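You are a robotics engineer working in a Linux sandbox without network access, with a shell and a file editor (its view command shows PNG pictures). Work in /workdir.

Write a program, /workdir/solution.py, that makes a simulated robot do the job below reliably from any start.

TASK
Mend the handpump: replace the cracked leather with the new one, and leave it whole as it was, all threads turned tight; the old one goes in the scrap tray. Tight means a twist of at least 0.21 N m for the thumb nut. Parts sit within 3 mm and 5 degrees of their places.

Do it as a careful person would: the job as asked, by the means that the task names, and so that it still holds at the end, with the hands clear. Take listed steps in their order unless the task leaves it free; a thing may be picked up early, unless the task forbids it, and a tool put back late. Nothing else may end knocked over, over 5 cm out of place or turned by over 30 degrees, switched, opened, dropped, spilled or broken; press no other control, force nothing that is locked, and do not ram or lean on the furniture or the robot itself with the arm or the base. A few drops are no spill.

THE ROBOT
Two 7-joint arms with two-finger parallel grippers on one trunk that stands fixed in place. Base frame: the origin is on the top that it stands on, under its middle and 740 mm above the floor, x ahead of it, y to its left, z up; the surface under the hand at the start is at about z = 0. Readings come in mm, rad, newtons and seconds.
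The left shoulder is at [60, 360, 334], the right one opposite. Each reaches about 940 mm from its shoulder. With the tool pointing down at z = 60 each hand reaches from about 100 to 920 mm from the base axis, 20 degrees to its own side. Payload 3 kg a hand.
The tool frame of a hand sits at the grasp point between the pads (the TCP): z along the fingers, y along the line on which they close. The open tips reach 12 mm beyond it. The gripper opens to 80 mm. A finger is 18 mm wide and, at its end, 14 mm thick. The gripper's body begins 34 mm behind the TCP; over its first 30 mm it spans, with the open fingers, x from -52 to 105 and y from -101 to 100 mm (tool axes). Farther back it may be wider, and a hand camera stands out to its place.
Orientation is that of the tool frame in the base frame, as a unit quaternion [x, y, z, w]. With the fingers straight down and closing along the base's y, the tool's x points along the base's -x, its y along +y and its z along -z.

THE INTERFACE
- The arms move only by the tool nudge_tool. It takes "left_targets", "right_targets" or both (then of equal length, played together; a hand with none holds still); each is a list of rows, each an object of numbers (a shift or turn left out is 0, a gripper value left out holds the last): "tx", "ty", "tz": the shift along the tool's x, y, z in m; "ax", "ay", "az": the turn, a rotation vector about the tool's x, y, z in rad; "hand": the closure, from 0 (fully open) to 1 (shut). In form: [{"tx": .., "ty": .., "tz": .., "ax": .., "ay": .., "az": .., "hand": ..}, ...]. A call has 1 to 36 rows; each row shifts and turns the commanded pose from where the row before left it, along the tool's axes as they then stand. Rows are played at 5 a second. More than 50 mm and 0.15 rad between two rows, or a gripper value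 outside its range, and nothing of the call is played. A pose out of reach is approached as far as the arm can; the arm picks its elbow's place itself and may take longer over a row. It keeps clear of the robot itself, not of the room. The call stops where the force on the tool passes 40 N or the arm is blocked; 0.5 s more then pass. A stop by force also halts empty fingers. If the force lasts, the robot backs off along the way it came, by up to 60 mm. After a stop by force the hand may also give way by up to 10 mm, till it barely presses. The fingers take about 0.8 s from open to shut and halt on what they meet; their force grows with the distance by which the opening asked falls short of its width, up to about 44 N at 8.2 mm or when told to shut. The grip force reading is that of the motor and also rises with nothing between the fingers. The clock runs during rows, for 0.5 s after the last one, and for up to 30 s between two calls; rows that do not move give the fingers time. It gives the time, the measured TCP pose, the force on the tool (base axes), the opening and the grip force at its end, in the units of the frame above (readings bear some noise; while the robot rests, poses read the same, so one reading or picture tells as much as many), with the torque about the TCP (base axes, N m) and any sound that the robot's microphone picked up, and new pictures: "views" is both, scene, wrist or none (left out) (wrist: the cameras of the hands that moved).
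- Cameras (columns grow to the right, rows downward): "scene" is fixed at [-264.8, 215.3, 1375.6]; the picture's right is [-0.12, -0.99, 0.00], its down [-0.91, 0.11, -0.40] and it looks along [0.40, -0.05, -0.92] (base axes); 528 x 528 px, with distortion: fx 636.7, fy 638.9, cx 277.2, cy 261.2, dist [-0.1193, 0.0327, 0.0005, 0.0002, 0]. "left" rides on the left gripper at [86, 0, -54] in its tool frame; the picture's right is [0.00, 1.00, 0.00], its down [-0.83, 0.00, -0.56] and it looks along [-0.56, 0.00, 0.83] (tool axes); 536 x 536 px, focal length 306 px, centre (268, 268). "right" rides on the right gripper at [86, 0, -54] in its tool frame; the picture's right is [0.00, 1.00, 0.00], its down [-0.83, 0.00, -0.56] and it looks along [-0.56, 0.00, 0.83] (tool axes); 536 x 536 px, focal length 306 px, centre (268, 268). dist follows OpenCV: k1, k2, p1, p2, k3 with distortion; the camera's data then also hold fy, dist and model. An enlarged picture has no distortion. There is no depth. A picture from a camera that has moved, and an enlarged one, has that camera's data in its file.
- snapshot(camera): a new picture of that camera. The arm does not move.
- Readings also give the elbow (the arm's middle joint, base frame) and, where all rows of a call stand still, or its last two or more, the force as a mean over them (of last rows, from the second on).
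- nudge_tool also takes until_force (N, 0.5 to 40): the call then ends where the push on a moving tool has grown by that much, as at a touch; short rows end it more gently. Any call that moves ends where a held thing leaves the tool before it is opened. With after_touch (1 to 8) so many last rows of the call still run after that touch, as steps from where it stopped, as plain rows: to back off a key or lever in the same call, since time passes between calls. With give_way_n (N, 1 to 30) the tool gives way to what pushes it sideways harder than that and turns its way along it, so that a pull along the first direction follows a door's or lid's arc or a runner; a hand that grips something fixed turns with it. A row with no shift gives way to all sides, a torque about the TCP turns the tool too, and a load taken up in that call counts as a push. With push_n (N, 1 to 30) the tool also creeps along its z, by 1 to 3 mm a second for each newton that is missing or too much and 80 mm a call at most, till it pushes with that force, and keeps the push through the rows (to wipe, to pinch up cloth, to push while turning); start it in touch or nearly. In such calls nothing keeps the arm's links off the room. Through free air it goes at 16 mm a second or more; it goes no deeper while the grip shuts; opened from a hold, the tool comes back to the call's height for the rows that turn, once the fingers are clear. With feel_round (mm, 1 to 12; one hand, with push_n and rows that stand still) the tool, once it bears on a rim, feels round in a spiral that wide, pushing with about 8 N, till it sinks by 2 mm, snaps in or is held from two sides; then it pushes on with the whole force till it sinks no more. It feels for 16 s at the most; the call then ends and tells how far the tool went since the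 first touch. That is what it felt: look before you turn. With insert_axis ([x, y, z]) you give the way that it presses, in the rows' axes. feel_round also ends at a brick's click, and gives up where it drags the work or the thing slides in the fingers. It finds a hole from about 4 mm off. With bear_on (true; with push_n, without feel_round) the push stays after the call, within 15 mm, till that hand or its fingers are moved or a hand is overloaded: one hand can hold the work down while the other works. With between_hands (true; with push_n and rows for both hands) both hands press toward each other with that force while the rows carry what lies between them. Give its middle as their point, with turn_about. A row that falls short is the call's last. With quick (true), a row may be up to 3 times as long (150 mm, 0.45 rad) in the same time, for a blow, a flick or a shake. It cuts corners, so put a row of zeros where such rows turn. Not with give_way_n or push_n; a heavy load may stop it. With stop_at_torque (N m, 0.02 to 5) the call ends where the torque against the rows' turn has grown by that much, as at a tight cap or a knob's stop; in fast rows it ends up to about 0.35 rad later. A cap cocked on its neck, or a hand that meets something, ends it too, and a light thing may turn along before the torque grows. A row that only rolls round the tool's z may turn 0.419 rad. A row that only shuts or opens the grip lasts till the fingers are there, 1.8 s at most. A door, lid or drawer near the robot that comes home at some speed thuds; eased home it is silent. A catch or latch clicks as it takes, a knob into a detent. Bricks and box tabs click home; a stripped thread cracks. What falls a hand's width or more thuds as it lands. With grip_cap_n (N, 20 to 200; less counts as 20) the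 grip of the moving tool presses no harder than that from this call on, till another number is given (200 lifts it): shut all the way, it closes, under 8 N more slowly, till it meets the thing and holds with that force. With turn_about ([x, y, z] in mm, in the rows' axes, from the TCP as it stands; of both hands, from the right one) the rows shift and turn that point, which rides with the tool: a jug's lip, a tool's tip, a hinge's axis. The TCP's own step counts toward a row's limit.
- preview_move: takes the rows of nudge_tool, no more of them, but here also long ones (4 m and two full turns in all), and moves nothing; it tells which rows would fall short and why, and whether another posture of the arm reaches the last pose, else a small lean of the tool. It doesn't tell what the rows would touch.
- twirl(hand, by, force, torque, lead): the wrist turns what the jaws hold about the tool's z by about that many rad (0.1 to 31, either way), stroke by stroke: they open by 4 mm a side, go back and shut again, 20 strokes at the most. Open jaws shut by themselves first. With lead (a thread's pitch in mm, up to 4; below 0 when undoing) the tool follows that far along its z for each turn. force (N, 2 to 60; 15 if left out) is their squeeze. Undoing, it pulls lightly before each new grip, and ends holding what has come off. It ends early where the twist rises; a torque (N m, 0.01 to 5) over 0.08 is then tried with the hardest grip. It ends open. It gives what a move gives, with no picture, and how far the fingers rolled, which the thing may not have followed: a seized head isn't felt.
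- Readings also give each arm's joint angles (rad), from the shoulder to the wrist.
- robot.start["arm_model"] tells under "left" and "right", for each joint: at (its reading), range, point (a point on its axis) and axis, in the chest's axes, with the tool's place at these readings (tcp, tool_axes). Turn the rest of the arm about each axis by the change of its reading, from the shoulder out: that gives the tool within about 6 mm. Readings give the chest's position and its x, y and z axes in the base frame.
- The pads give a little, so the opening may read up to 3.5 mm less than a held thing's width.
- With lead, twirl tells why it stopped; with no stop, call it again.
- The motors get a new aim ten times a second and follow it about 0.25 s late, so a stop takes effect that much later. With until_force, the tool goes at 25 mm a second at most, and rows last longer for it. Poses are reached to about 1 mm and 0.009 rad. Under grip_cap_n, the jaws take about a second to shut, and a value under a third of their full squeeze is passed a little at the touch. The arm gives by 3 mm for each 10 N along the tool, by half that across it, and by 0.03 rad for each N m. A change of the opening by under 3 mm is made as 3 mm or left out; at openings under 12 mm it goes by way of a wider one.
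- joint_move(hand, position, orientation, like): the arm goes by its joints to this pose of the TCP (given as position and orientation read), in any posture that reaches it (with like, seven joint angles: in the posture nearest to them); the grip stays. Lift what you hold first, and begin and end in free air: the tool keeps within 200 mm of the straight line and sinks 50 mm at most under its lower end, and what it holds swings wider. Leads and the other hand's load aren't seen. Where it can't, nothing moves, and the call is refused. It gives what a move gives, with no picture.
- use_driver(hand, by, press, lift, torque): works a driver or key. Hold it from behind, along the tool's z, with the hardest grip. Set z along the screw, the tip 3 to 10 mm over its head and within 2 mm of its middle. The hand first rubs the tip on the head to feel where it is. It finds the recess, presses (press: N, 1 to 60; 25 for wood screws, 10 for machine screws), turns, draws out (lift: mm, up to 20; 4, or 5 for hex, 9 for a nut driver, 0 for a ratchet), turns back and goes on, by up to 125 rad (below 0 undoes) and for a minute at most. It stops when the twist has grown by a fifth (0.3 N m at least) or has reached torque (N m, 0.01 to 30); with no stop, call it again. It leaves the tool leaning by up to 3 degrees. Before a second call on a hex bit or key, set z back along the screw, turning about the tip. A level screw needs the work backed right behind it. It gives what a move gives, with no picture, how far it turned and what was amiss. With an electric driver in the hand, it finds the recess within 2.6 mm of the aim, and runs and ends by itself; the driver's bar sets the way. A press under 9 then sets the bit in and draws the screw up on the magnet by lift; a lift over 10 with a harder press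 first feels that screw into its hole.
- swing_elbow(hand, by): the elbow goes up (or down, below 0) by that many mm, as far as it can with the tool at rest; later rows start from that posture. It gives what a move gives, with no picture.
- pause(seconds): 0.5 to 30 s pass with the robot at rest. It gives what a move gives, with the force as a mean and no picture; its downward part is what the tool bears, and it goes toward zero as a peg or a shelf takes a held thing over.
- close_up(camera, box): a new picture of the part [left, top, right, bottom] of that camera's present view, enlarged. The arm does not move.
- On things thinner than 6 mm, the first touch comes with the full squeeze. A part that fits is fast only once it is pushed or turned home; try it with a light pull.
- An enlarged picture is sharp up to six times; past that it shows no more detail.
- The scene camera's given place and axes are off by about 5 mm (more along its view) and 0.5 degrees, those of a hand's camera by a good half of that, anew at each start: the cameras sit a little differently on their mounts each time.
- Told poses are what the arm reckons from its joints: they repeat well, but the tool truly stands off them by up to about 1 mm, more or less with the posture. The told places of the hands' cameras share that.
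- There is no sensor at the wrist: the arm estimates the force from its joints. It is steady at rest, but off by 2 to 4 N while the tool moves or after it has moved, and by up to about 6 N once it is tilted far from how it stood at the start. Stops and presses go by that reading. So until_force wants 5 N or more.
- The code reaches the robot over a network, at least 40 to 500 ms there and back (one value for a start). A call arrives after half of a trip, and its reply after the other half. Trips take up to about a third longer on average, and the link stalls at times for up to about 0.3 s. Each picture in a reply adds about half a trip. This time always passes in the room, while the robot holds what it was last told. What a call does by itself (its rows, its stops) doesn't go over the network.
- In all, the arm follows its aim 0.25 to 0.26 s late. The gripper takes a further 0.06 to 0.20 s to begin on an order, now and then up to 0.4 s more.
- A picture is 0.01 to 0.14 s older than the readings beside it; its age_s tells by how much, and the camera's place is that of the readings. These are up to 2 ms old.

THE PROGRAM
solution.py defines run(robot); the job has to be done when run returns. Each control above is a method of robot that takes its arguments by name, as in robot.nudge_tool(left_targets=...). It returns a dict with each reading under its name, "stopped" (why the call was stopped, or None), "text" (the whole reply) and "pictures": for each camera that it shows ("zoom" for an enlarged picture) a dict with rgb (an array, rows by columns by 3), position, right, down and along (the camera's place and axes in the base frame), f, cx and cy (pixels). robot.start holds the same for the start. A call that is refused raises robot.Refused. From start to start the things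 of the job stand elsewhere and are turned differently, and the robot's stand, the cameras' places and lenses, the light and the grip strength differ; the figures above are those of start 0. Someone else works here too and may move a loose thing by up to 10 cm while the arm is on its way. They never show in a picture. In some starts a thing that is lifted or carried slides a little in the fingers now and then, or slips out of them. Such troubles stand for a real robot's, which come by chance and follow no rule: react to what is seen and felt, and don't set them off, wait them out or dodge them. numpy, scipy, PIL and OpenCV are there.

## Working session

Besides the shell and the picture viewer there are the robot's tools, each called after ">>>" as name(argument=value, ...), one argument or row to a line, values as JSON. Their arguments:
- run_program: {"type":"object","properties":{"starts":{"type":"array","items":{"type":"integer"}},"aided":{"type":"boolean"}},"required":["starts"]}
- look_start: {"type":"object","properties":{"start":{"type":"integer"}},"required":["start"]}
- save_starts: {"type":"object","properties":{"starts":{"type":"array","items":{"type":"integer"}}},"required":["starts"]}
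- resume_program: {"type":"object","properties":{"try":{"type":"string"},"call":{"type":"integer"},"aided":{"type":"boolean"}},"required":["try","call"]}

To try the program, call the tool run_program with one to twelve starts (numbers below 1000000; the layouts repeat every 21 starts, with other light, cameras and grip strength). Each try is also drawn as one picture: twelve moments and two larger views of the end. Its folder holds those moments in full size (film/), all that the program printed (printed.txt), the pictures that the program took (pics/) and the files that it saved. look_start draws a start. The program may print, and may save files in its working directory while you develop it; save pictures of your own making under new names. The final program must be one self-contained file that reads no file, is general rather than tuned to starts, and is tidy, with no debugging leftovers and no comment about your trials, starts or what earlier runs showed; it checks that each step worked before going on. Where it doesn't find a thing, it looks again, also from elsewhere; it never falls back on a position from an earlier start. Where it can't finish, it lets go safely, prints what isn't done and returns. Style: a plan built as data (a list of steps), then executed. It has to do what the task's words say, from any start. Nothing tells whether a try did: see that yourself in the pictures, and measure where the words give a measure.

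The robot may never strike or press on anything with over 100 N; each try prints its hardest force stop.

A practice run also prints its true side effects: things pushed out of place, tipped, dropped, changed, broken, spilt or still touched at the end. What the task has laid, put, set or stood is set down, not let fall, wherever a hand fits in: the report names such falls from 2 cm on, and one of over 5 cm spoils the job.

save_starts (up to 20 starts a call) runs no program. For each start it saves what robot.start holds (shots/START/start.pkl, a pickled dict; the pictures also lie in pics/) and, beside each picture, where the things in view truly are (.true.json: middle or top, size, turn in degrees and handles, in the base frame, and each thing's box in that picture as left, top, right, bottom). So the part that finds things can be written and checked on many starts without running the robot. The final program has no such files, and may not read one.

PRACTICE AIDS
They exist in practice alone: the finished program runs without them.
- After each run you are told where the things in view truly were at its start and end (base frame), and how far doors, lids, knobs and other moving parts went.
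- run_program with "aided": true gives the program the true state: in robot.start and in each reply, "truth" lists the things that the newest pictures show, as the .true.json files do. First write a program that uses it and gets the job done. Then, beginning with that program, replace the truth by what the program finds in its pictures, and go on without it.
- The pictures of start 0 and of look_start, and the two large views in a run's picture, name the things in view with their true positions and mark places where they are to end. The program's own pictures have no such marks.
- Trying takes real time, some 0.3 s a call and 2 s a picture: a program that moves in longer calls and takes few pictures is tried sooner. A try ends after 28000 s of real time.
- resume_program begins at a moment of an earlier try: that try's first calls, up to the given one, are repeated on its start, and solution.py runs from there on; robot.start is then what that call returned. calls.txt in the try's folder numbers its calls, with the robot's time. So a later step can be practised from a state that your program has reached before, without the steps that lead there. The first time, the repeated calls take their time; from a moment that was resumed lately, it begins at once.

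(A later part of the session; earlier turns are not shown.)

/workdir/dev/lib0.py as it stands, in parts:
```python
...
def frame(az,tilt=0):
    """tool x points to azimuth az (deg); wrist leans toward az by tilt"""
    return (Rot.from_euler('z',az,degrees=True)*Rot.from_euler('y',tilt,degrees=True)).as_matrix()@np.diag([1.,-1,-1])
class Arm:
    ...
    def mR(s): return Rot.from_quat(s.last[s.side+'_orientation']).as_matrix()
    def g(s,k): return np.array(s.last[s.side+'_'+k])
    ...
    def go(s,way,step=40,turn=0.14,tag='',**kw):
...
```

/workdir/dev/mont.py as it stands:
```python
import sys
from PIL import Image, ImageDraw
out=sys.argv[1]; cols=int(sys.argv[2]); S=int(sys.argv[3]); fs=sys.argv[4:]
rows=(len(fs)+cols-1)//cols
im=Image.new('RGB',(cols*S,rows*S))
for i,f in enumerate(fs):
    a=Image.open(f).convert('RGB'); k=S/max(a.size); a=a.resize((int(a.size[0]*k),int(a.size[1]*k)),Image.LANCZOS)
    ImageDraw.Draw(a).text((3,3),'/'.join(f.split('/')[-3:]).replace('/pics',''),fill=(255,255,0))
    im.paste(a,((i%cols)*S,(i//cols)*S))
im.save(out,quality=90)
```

>>> run_program(
  starts=[0],
  aided=true,
)

```text
start 0: the program ran to its end; ended at 381 s after 189 calls; force stops 0; side effects: rp nut1 is still touched; picture: runs/006_start0/film.png
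truly, at the start (base frame, mm): new leather middle [138.0, -95.0, 11.0], turned 149.0 degrees; brass pump middle [197.0, 80.0, 156.0], turned -90.0 degrees; thumb nut middle [186.0, 142.0, 89.0], turned -90.0 degrees; thumb nut middle [186.0, 18.0, 89.0], turned -90.0 degrees; cracked leather middle [186.0, 80.0, 81.0], turned -90.0 degrees; scrap top [272.0, 355.0, 4.0], turned -116.0 degrees; pump leaflet middle [488.0, -112.0, 133.0], turned -85.0 degrees; scrap tray middle [272.0, 355.0, 16.0], turned -116.0 degrees
truly, at the end (base frame, mm): new leather middle [138.0, -95.0, 11.0], turned 149.0 degrees; brass pump middle [197.0, 80.0, 156.0], turned -90.0 degrees; thumb nut middle [186.0, 142.0, 89.0], turned -90.0 degrees; thumb nut middle [186.0, 17.0, 128.0], turned -56.0 degrees; cracked leather middle [186.0, 80.0, 81.0], turned -90.0 degrees; scrap top [272.0, 355.0, 4.0], turned -116.0 degrees; pump leaflet middle [488.0, -112.0, 133.0], turned -85.0 degrees; scrap tray middle [272.0, 355.0, 16.0], turned -116.0 degrees
.0 [ 2.7  1.2 -9.8] [ 0.53  0.13  0.68  2.69  1.33  0.39 -2.38] [([186.0, 18.0, 96.0], 102.0, 0)]
turn r t 350.6 p [185.9  17.9  95.4] err [-0.1 -0.1  0.4] rerr [-0.09  0.09  0.16] az -47.8 F [0.5 0.3 4.1] T [-0.16  0.18  0.06] w 27.9 43.8  []
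40 pull dz 0.0 [ 3.5  2.2 -6.1] [ 0.52  0.13  0.69  2.69  1.33  0.39 -2.37] [([186.0, 18.0, 97.0], 152.0, 0)]
turn r t 358.8 p [185.8  17.9  94.9] err [-0.2 -0.1 -0.5] rerr [-0.16 -0.    0.04] az -48.0 F [ 0.3  0.2 -0.8] T [-0.14  0.08  0.23] w 26.7 43.9  []
41 pull dz 0.0 [  1.8  -1.6 -10.3] [ 0.5   0.14  0.7   2.69  1.32  0.39 -2.37] [([186.0, 18.0, 97.0], -157.0, 0)]
turn r t 367.0 p [185.9  18.   94.9] err [-0.1  0.   0. ] rerr [-0.02 -0.1   0.26] az -47.7 F [ 2.5 -1.9  0. ] T [-0.17  0.17 -0.04] w 27.9 43.8  []
42 pull dz 0.0 [ 2.9  0.6 -6.9] [ 0.5   0.14  0.71  2.69  1.32  0.39 -2.38] [([186.0, 18.0, 97.0], -107.0, 0)]
turn r t 375.2 p [185.5  18.   94.7] err [-0.5  0.  -0.2] rerr [-0.02 -0.1   0.26] az -47.7 F [-1.1  0.3 -0.2] T [-0.1  -0.06  0.05] w 27.6 43.9  []
43 pull dz 2.5 [-0.4 -0.2 -0.5] [ 0.64  0.11  0.57  2.7   1.34  0.41 -2.38] [([186.0, 18.0, 99.0], -56.0, 0)]
lift r t 378.4 p [186.   18.5 105.5] err [ 0.   0.5 -0.4] rerr [-0.02 -0.1   0.26] az -47.7 F [ 0.  -0.1 -0.5] T [-0.17  0.26 -0.06] w 27.6 44.6  []
lift r t 380.2 p [185.9  17.7 125.6] err [-0.1 -0.3 -0.3] rerr [-0.02 -0.1   0.26] az -47.7 F [-1.4 -0.4 -0.7] T [-0.19 -0.03 -0.15] w 27.6 44.1  []
[{'name': 'new leather', 'centre': [138.0, -95.0, 11.0], 'size': [155.0, 60.0, 22.0], 'yaw': 149.0, 'tilt': 0, 'foot_top_z': [0.0, 22.0]}, {'name': 'brass pump', 'centre': [197.0, 80.0, 156.0], 'size': [155.0, 180.0, 164.0], 'yaw': -90.0, 'tilt': 0, 'foot_top_z': [74.0, 238.0]}, {'name': 'thumb nut', 'centre': [186.0, 142.0, 89.0], 'size': [28.0, 27.0, 21.0], 'yaw': -90.0, 'tilt': 0, 'foot_top_z': [79.0, 100.0]}, {'name': 'thumb nut', 'centre': [187.0, 17.0, 128.0], 'size': [28.0, 27.0, 21.0], 'yaw': -56.0, 'tilt': 0, 'foot_top_z': [117.0, 138.0]}, {'name': 'cracked leather', 'centre': [186.0, 80.0, 81.0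], 'size': [155.0, 60.0, 22.0], 'yaw': -90.0, 'tilt': 0, 'foot_top_z': [70.0, 92.0]}, {'name': 'scrap', 'top': [272.0, 355.0, 4.0], 'size': [194.0, 104.0], 'yaw': -116.0}, {'name': 'pump leaflet', 'centre': [488.0, -112.0, 133.0], 'size': [420.0, 193.0, 265.0], 'yaw': -85.0, 'tilt': 0, 'foot_top_z': [0.0, 265.0]}, {'name': 'scrap tray', 'centre': [272.0, 355.0, 16.0], 'size': [200.0, 110.0, 32.0], 'yaw': -116.0, 'tilt': 0, 'foot_top_z': [0.0, 32.0]}]
```

```bash
cd /workdir; cut -c1-190 runs/006_start0/printed.txt | head -20; grep pull runs/006_start0/printed.txt | cut -c1-150 | awk 'NR%4==0'; cd runs/006_start0/pics;  python3 /workdir/dev/mont.py /workdir/dev/v.jpg 2 536 002_right.png 003_right.png $(ls *right.png | tail -1) $(ls *zoom.png)
```

```text
 r t 5.8 p [186.2 -11.9 155.9] err [ 0.2  0.1 -0.6] rerr [-0.28 -0.04  0.09] az -97.9 F [0.7 0.5 2.6] T [-0.51  0.19  0.21] w 39.9 0.1  []
[ 0.54 -0.21  0.91  2.81  2.01  0.15 -1.93]
 r t 9.5 p [186.1  18.   96.3] err [ 0.1  0.  -0.2] rerr [ 0.15 -0.11 -0.09] az -98.1 F [-0.3  0.5  0.1] T [-0.44  0.19  0.24] w 39.9 0.0  []
shut r t 11.1 p [186.   18.2  96.2] err [ 0.   0.2 -0.3] rerr [ 0.15 -0.15  0.07] az -97.9 F [-0.4 -0.2  1.9] T [-0.57  0.04  0.2 ] w 26.7 44.2  []
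turn r t 12.8 p [186.   18.2  96.2] err [ 0.   0.2 -0.3] rerr [ 0.16 -0.03  0.  ] az -88.0 F [ 0.8 -0.4 -0.3] T [-0.19  0.04  0.23] w 26.7 44.2  []
turn r t 14.5 p [186.   18.2  96.3] err [ 0.   0.2 -0.2] rerr [ 0.01 -0.04  0.09] az -77.9 F [-1.3  0.   3.1] T [-0.46  0.25  0.22] w 26.7 44.3  []
turn r t 16.2 p [185.9  18.2  96.3] err [-0.1  0.2 -0.2] rerr [-0.01 -0.21 -0.12] az -68.1 F [-1.3 -1.   1.9] T [-0.5   0.03  0.18] w 26.7 44.0  []
turn r t 17.9 p [185.9  18.2  96.4] err [-0.1  0.2 -0.1] rerr [ 0.13 -0.41  0.09] az -57.9 F [-2.3 -2.   1.4] T [-0.13  0.17  0.08] w 26.7 43.9  []
turn r t 19.5 p [185.8  18.2  96.4] err [-0.2  0.2 -0.1] rerr [-0.08 -0.16  0.1 ] az -47.9 F [-2.2 -1.5  1.1] T [-0.23 -0.02  0.06] w 26.4 43.6  []
0 pull dz 0.0 [  2.   -1.5 -11.2] [ 0.57  0.12  0.64  2.7   1.33  0.4  -2.37] [([186.0, 18.0, 90.0], -41.0, 0)]
shut r t 25.5 p [186.   18.4  96.1] err [ 0.   0.4 -0.3] rerr [ 0.08 -0.03 -0.07] az -98.1 F [ 0.7 -1.4  1.1] T [-0.39  0.32  0.05] w 27.0 44.1  []
turn r t 27.1 p [186.   18.4  96.1] err [ 0.   0.4 -0.3] rerr [0.08 0.   0.18] az -87.8 F [3.  2.7 1.3] T [-0.39  0.33  0.  ] w 27.0 44.0  []
turn r t 28.8 p [185.9  18.4  96.2] err [-0.1  0.4 -0.2] rerr [0.08 0.04 0.11] az -77.9 F [-1.9 -0.9  1.4] T [-0.36  0.28 -0.07] w 27.0 44.3  []
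turn r t 30.5 p [185.8  18.4  96.2] err [-0.2  0.4 -0.2] rerr [ 0.18 -0.1   0.25] az -67.8 F [-0.1 -0.5 -0.1] T [-0.12  0.28  0.08] w 27.0 43.9  []
turn r t 32.2 p [185.7  18.4  96.2] err [-0.3  0.4 -0.2] rerr [ 0.06 -0.37  0.21] az -57.8 F [-1.4 -1.3  0.4] T [-0.13  0.33  0.  ] w 27.0 43.8  []
turn r t 33.9 p [185.7  18.3  96.2] err [-0.3  0.3 -0.2] rerr [-0.   -0.35  0.21] az -47.8 F [-1.7 -1.8  0.7] T [-0.1   0.29  0.01] w 27.0 43.9  []
1 pull dz 0.0 [  2.5  -1.7 -11.4] [ 0.67  0.12  0.54  2.69  1.35  0.41 -2.38] [([186.0, 18.0, 90.0], 9.0, 0)]
shut r t 39.6 p [186.   18.   95.8] err [ 0.   0.  -0.4] rerr [-0.03 -0.16  0.15] az -97.9 F [ 3.1 -0.4  0.7] T [-0.39  0.26  0.09] w 26.7 44.1  []
turn r t 41.9 p [186.   18.   95.9] err [ 0.   0.  -0.3] rerr [0.04 0.03 0.23] az -47.8 F [ 1.7 -0.3 -0.7] T [-0.13  0.41  0.03] w 26.7 43.9  []
2 pull dz 0.1 [  3.7  -0.5 -11.3] [ 0.64  0.12  0.56  2.69  1.35  0.41 -2.39] [([186.0, 18.0, 90.0], 59.0, 0)]
3 pull dz 0.0 [  1.5   0.5 -10. ] [ 0.63  0.12  0.58  2.69  1.35  0.41 -2.38] [([186.0, 18.0, 90.0], 109.0, 0)]
7 pull dz 0.0 [  1.9  -0.4 -11.6] [ 0.58  0.13  0.63  2.69  1.36  0.4  -2.39] [([186.0, 18.0, 91.0], -52.0, 0)]
11 pull dz 0.0 [ 2.9  0.5 -9.5] [ 0.54  0.13  0.66  2.69  1.33  0.4  -2.38] [([186.0, 18.0, 92.0], 148.0, 0)]
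15 pull dz 0.0 [ 2.2  0.6 -8.9] [ 0.5   0.14  0.71  2.69  1.32  0.39 -2.37] [([186.0, 18.0, 92.0], -13.0, 0)]
19 pull dz 0.0 [ 1.4 -1.2 -7.3] [ 0.6   0.13  0.61  2.69  1.34  0.4  -2.38] [([186.0, 18.0, 93.0], -173.0, 0)]
23 pull dz 0.0 [  2.1   0.7 -10. ] [ 0.56  0.13  0.65  2.69  1.34  0.39 -2.39] [([186.0, 18.0, 94.0], 26.0, 0)]
27 pull dz 0.1 [  3.3  -0.8 -11.8] [ 0.52  0.14  0.69  2.69  1.32  0.39 -2.37] [([186.0, 18.0, 94.0], -135.0, 0)]
31 pull dz 0.0 [ 3.2  2.2 -9.6] [ 0.62  0.13  0.59  2.69  1.34  0.41 -2.39] [([186.0, 18.0, 95.0], 65.0, 0)]
35 pull dz 0.0 [ 2.5  1.8 -5.8] [ 0.56  0.13  0.65  2.69  1.33  0.4  -2.38] [([186.0, 18.0, 96.0], -96.0, 0)]
39 pull dz 0.0 [ 2.7  1.2 -9.8] [ 0.53  0.13  0.68  2.69  1.33  0.39 -2.38] [([186.0, 18.0, 96.0], 102.0, 0)]
43 pull dz 2.5 [-0.4 -0.2 -0.5] [ 0.64  0.11  0.57  2.7   1.34  0.41 -2.38] [([186.0, 18.0, 99.0], -56.0, 0)]Traceback (most recent call last):
  File "/workdir/dev/mont.py", line 7, in <module>
    a=Image.open(f).convert('RGB'); k=S/max(a.size); a=a.resize((int(a.size[0]*k),int(a.size[1]*k)),Image.LANCZOS)
      ~~~~~~~~~~^^^
    fp = builtins.open(filename, "rb")
FileNotFoundError: [Errno 2] No such file or directory: '003_right.png'
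```

View /workdir/dev/v.jpg

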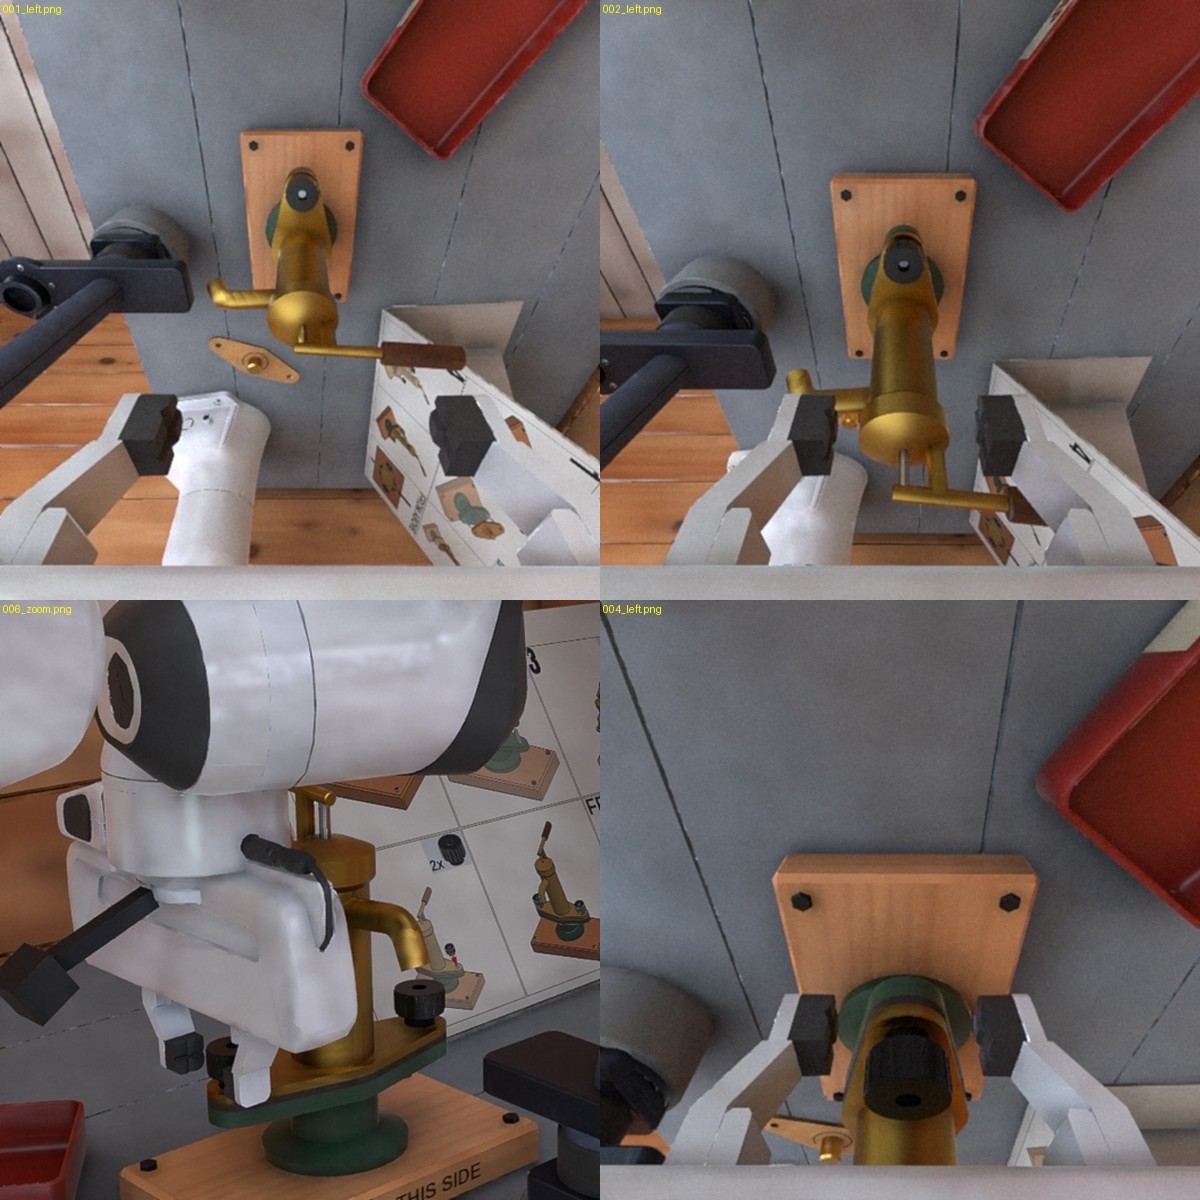

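```bash
cd /workdir
tail -3 runs/006_start0/calls.txt
cat > dev/exp4.py <<'E'
import time
def run(robot):
    R=Arm(robot,'right'); T0=time.time()
    n=np.array([186.,18,96.5])
    a0,a1,t=258,322,30
    R.go([(n+[0,0,6],frame(a1,t))],step=10,tag='over',views='wrist')
    R.go([(n+[0,0,-12],None)],step=1,until_force=7,tag='down',views='wrist')
    def tr(r): return [(x['centre'],x['yaw'],x['tilt']) for x in r.get('truth',[]) if x['name']=='thumb nut' and x['centre'][1]<50]
    print(tr(R.last))
    R.p[:2]=n[:2]; R.R=frame(a1,t)
    R.go([(R.p+[0,0,-2],None)],tag='press')
    z=R.p[2]
    for i in range(40):
        if i: R.go([([186,18,101-5*i/34],None),(None,None,0)],tag=None)
        if i<31:
            R.go([(None,frame(a,t)) for a in np.linspace(a1,a0,10)[1:]],tag='turn' if i<3 else None)
        else:
            for a in np.linspace(a1,a0,9)[1:]:
                R.go([(None,frame(a,t))],turn=0.05,tag=None)
                print(i,a,'T',R.g('wrist_torque'),'lag',np.degrees(Rot.from_matrix(R.mR@R.R.T).as_rotvec()),R.last.get('sound'),R.last['stopped'],R.g('gripper_width'))
        if i<4:
            R.go([(R.p+[0,0,5 if i==0 else 3],None),(None,None),(None,None)],tag='pull',views='wrist'); print(tr(R.last))
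            R.go([(R.p+[0,0,-3],None)],tag=None)
        tight=abs(R.g('wrist_torque')[2])>0.6
        r=R.go([(None,None,40)]+[(None,frame(a,t)) for a in np.linspace(a0,a1,10)[1:]],tag=None,views='wrist' if i>29 or i<2 else 'none')
        if i>29 or i<2: print(i,tr(r))
        if tight: break
    print(R.last['text'],time.time()-T0)
E
cat dev/lib0.py dev/exp4.py > solution.py; cd runs/006_start0/pics;  python3 /workdir/dev/mont.py /workdir/dev/v.jpg 2 536 $(ls *right.png | sed -n '2,3p') $(ls *right.png | tail -1) $(ls *zoom.png)
```

```text
187 378.4 s nudge_tool
188 380.2 s nudge_tool
189 381.0 s close_up
```

>>> resume_program(
  try="006_start0",
  call=188,
  aided=true,
)

```text
start 0: the program ran to its end; ended at 780 s after 193 calls; force stops 0; side effects: none; picture: runs/007_start0/film.png
truly, at the start (base frame, mm): new leather middle [138.0, -95.0, 11.0], turned 149.0 degrees; brass pump middle [197.0, 80.0, 156.0], turned -90.0 degrees; thumb nut middle [186.0, 142.0, 89.0], turned -90.0 degrees; thumb nut middle [186.0, 18.0, 89.0], turned -90.0 degrees; cracked leather middle [186.0, 80.0, 81.0], turned -90.0 degrees; scrap top [272.0, 355.0, 4.0], turned -116.0 degrees; pump leaflet middle [488.0, -112.0, 133.0], turned -85.0 degrees; scrap tray middle [272.0, 355.0, 16.0], turned -116.0 degrees
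truly, at the end (base frame, mm): new leather middle [138.0, -95.0, 11.0], turned 149.0 degrees; brass pump middle [197.0, 80.0, 156.0], turned -90.0 degrees; thumb nut middle [186.0, 142.0, 89.0], turned -90.0 degrees; thumb nut middle [186.0, 18.0, 89.0], turned -115.0 degrees; cracked leather middle [186.0, 80.0, 81.0], turned -90.0 degrees; scrap top [272.0, 355.0, 4.0], turned -116.0 degrees; pump leaflet middle [488.0, -112.0, 133.0], turned -85.0 degrees; scrap tray middle [272.0, 355.0, 16.0], turned -116.0 degrees
25 0.2 ] lag [-0.09  0.39  0.7 ] None None 27.3
37 298.0 T [-0.14  0.    0.19] lag [-0.14  0.33  0.41] None None 27.0
37 290.0 T [ 0.19 -0.07 -0.2 ] lag [-0.05  0.54  0.29] None None 26.1
37 282.0 T [-0.23 -0.06  0.65] lag [-0.08  0.3   1.61] None None 26.4
37 274.0 T [-0.19  0.3   0.44] lag [-0.23  0.44  0.9 ] None None 27.0
37 266.0 T [-0.22  0.04  0.25] lag [-0.4   0.48  0.69] None None 27.0
37 258.0 T [-0.27  0.    0.2 ] lag [-0.2   0.69  0.42] None None 26.7
37 [([186.0, 18.0, 89.0], -109.0, 0)]
38 314.0 T [-0.33  0.37  0.33] lag [-0.1   0.85  1.72] None None 27.0
38 306.0 T [-0.45  0.47  0.77] lag [-0.1   0.7   1.51] None None 27.3
38 298.0 T [-0.13  0.19  0.05] lag [-0.09  0.52  0.72] None None 27.0
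38 290.0 T [-0.29  0.43  0.2 ] lag [-0.19  0.48  0.45] None None 26.4
38 282.0 T [-0.25  0.04  0.59] lag [-0.32  0.35  1.64] None None 26.4
38 274.0 T [-0.13  0.38  0.6 ] lag [-0.07  0.36  1.22] None None 26.7
38 266.0 T [-0.14 -0.23  0.29] lag [-0.14  0.49  0.94] None None 27.3
38 258.0 T [-0.3  -0.23  0.26] lag [-0.23  0.59  0.81] None None 27.0
38 [([186.0, 18.0, 89.0], -113.0, 0)]
39 314.0 T [0.03 0.06 0.57] lag [-0.08  0.48  1.42] None None 26.4
39 306.0 T [0.05 0.28 0.46] lag [0.25 0.55 1.16] None None 27.0
39 298.0 T [0.01 0.08 0.28] lag [0.03 0.38 0.99] None None 27.3
39 290.0 T [-0.17  0.23 -0.02] lag [-0.44  0.51  0.49] None None 26.7
39 282.0 T [-0.55 -0.38  0.16] lag [-0.29  0.58  1.11] None None 26.4
39 274.0 T [-0.17  0.31  0.79] lag [-0.33  0.45  1.16] None None 26.7
39 266.0 T [0.02 0.05 0.49] lag [-0.47  0.64  1.06] None None 27.0
39 258.0 T [-0.29 -0.11  0.37] lag [0.04 0.66 0.75] None None 27.0
39 [([186.0, 18.0, 89.0], -115.0, 0)]
time: 779.2
left_position: [387.9, 467.4, 417.6]
left_orientation: [0.001, 1.0, 0.0, 0.0]
left_wrist_force: [-0.2, -1.7, 0.1]
left_wrist_torque: [0.19, 0.07, 0.04]
left_gripper_width: 80.1
left_grasp_force: 0.2
left_joint angles: [-0.232, -0.686, -0.066, 2.482, -0.042, 1.344, -0.276]
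left_elbow: [-74.0, 333.9, 631.0]
right_position: [186.6, 17.5, 95.4]
right_orientation: [0.913, -0.311, -0.251, -0.08]
right_wrist_force: [0.5, 0.4, -0.4]
right_wrist_torque: [-0.44, 0.42, 0.18]
right_gripper_width: 39.9
right_grasp_force: 0.0
right_joint angles: [0.716, 0.126, 0.445, 2.674, 1.147, 0.513, -2.393]
right_elbow: [121.9, -259.0, 637.9]
right joints allow a turn about the tool's z of: [4.363, -1.222]
chest position: [-0.1, 0.1, 333.9]
chest axes: [[1.0, 0.0, 0.0], [0.0, 1.0, 0.0], [0.0, 0.0, 1.0]] 727.8842258453369
```

```bash
cd /workdir; cut -c1-200 $(ls -d runs/* | tail -1)/printed.txt | head -24
```

```text
over r t 382.1 p [185.8  18.3 102.8] err [-0.2  0.3  0.3] rerr [-0.02 -0.18 -0.21] az -38.2 F [-0.1 -1.  -0.3] T [-0.21  0.25  0.16] w 27.6 44.0  []
down r t 384.9 p [185.4  18.2  95.2] err [-0.6  0.2 10.7] rerr [-0.09 -0.04 -0.17] az -38.2 F [-0.1 -0.7 -0.8] T [-0.18  0.18  0.19] w 27.6 43.2 stopped in row 9 (right hand): the force on the tool ch
[([186.0, 18.0, 97.0], -46.0, 0)]
press r t 386.2 p [185.4  18.1  95.2] err [-0.6  0.1  2. ] rerr [-0.09 -0.04 -0.17] az -38.2 F [-1.7 -1.6  5.9] T [-0.21  0.2   0.16] w 27.6 44.1  []
turn r t 389.0 p [186.   18.5  95.1] err [0.  0.5 1.9] rerr [-0.01  0.03 -0.01] az -102.0 F [ 3.4 -1.4  7.7] T [-0.28  0.47  0.34] w 27.3 44.2  []
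pull r t 390.4 p [186.   18.5  95.1] err [ 0.   0.5 -3.1] rerr [-0.14  0.06 -0.1 ] az -102.1 F [ 1.8 -1.4 -8.8] T [-0.23  0.44  0.29] w 27.3 44.2  []
[([186.0, 18.0, 97.0], -110.0, 0)]
0 [([186.0, 18.0, 97.0], -109.0, 0)]
turn r t 400.5 p [186.   18.2 100.7] err [ 0.    0.2  -0.15] rerr [-0.12 -0.24  0.08] az -101.9 F [ 1.6 -0.1  0.4] T [-0.29  0.16 -0.15] w 26.7 43.5  []
pull r t 402.0 p [185.9  18.2 100.7] err [-0.1   0.2  -3.15] rerr [-0.19 -0.02  0.23] az -101.8 F [  2.8  -1.3 -10.3] T [-0.28  0.18 -0.1 ] w 26.7 44.1  []
[([186.0, 18.0, 97.0], -174.0, 0)]
1 [([186.0, 18.0, 97.0], -174.0, 0)]
turn r t 411.4 p [185.9  18.4  99.8] err [-0.1   0.4  -0.91] rerr [ 0.1   0.16 -0.23] az -102.2 F [ 4.3 -1.6  0.7] T [-0.21  0.4   0.11] w 27.3 44.9  []
pull r t 412.9 p [185.9  18.4  99.8] err [-0.1   0.4  -3.91] rerr [ 0.04  0.24 -0.21] az -102.2 F [ 5.5 -1.  -7.5] T [-0.13  0.45  0.13] w 27.3 43.8  []
[([186.0, 18.0, 96.0], 122.0, 0)]
pull r t 422.9 p [186.1  18.7 100.8] err [ 0.1   0.7  -2.76] rerr [ 0.04  0.28 -0.36] az -102.4 F [ 6.6 -0.1 -7. ] T [-0.14  0.32  0.15] w 27.6 44.2  []
[([186.0, 18.0, 96.0], 57.0, 0)]
30 [([186.0, 18.0, 90.0], 121.0, 0)]
31 314.0 T [-0.23  0.25  0.01] lag [ 0.06  0.1  -0.33] None None 27.0
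31 306.0 T [-0.32  0.16 -0.01] lag [ 0.04  0.05 -0.19] None None 27.0
31 298.0 T [-0.29  0.29  0.04] lag [ 0.08  0.01 -0.12] None None 27.0
31 290.0 T [-0.15  0.42  0.19] lag [ 0.09  0.08 -0.1 ] None None 27.0
31 282.0 T [-0.29  0.39  0.04] lag [ 0.1  -0.07 -0.09] None None 27.0
31 274.0 T [-0.42  0.21  0.24] lag [ 0.12 -0.14 -0.01] None None 27.0
```

View /workdir/dev/v.jpg

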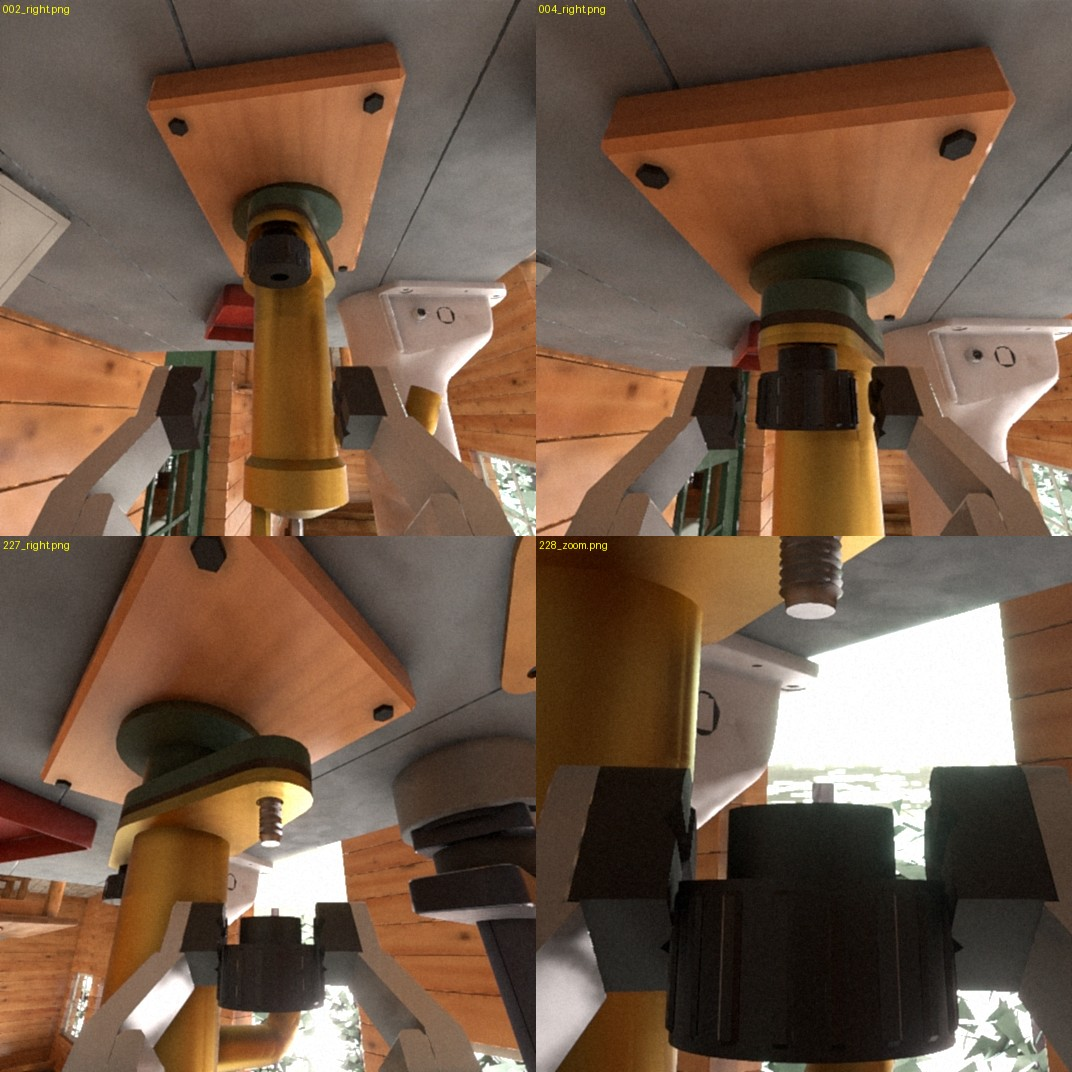

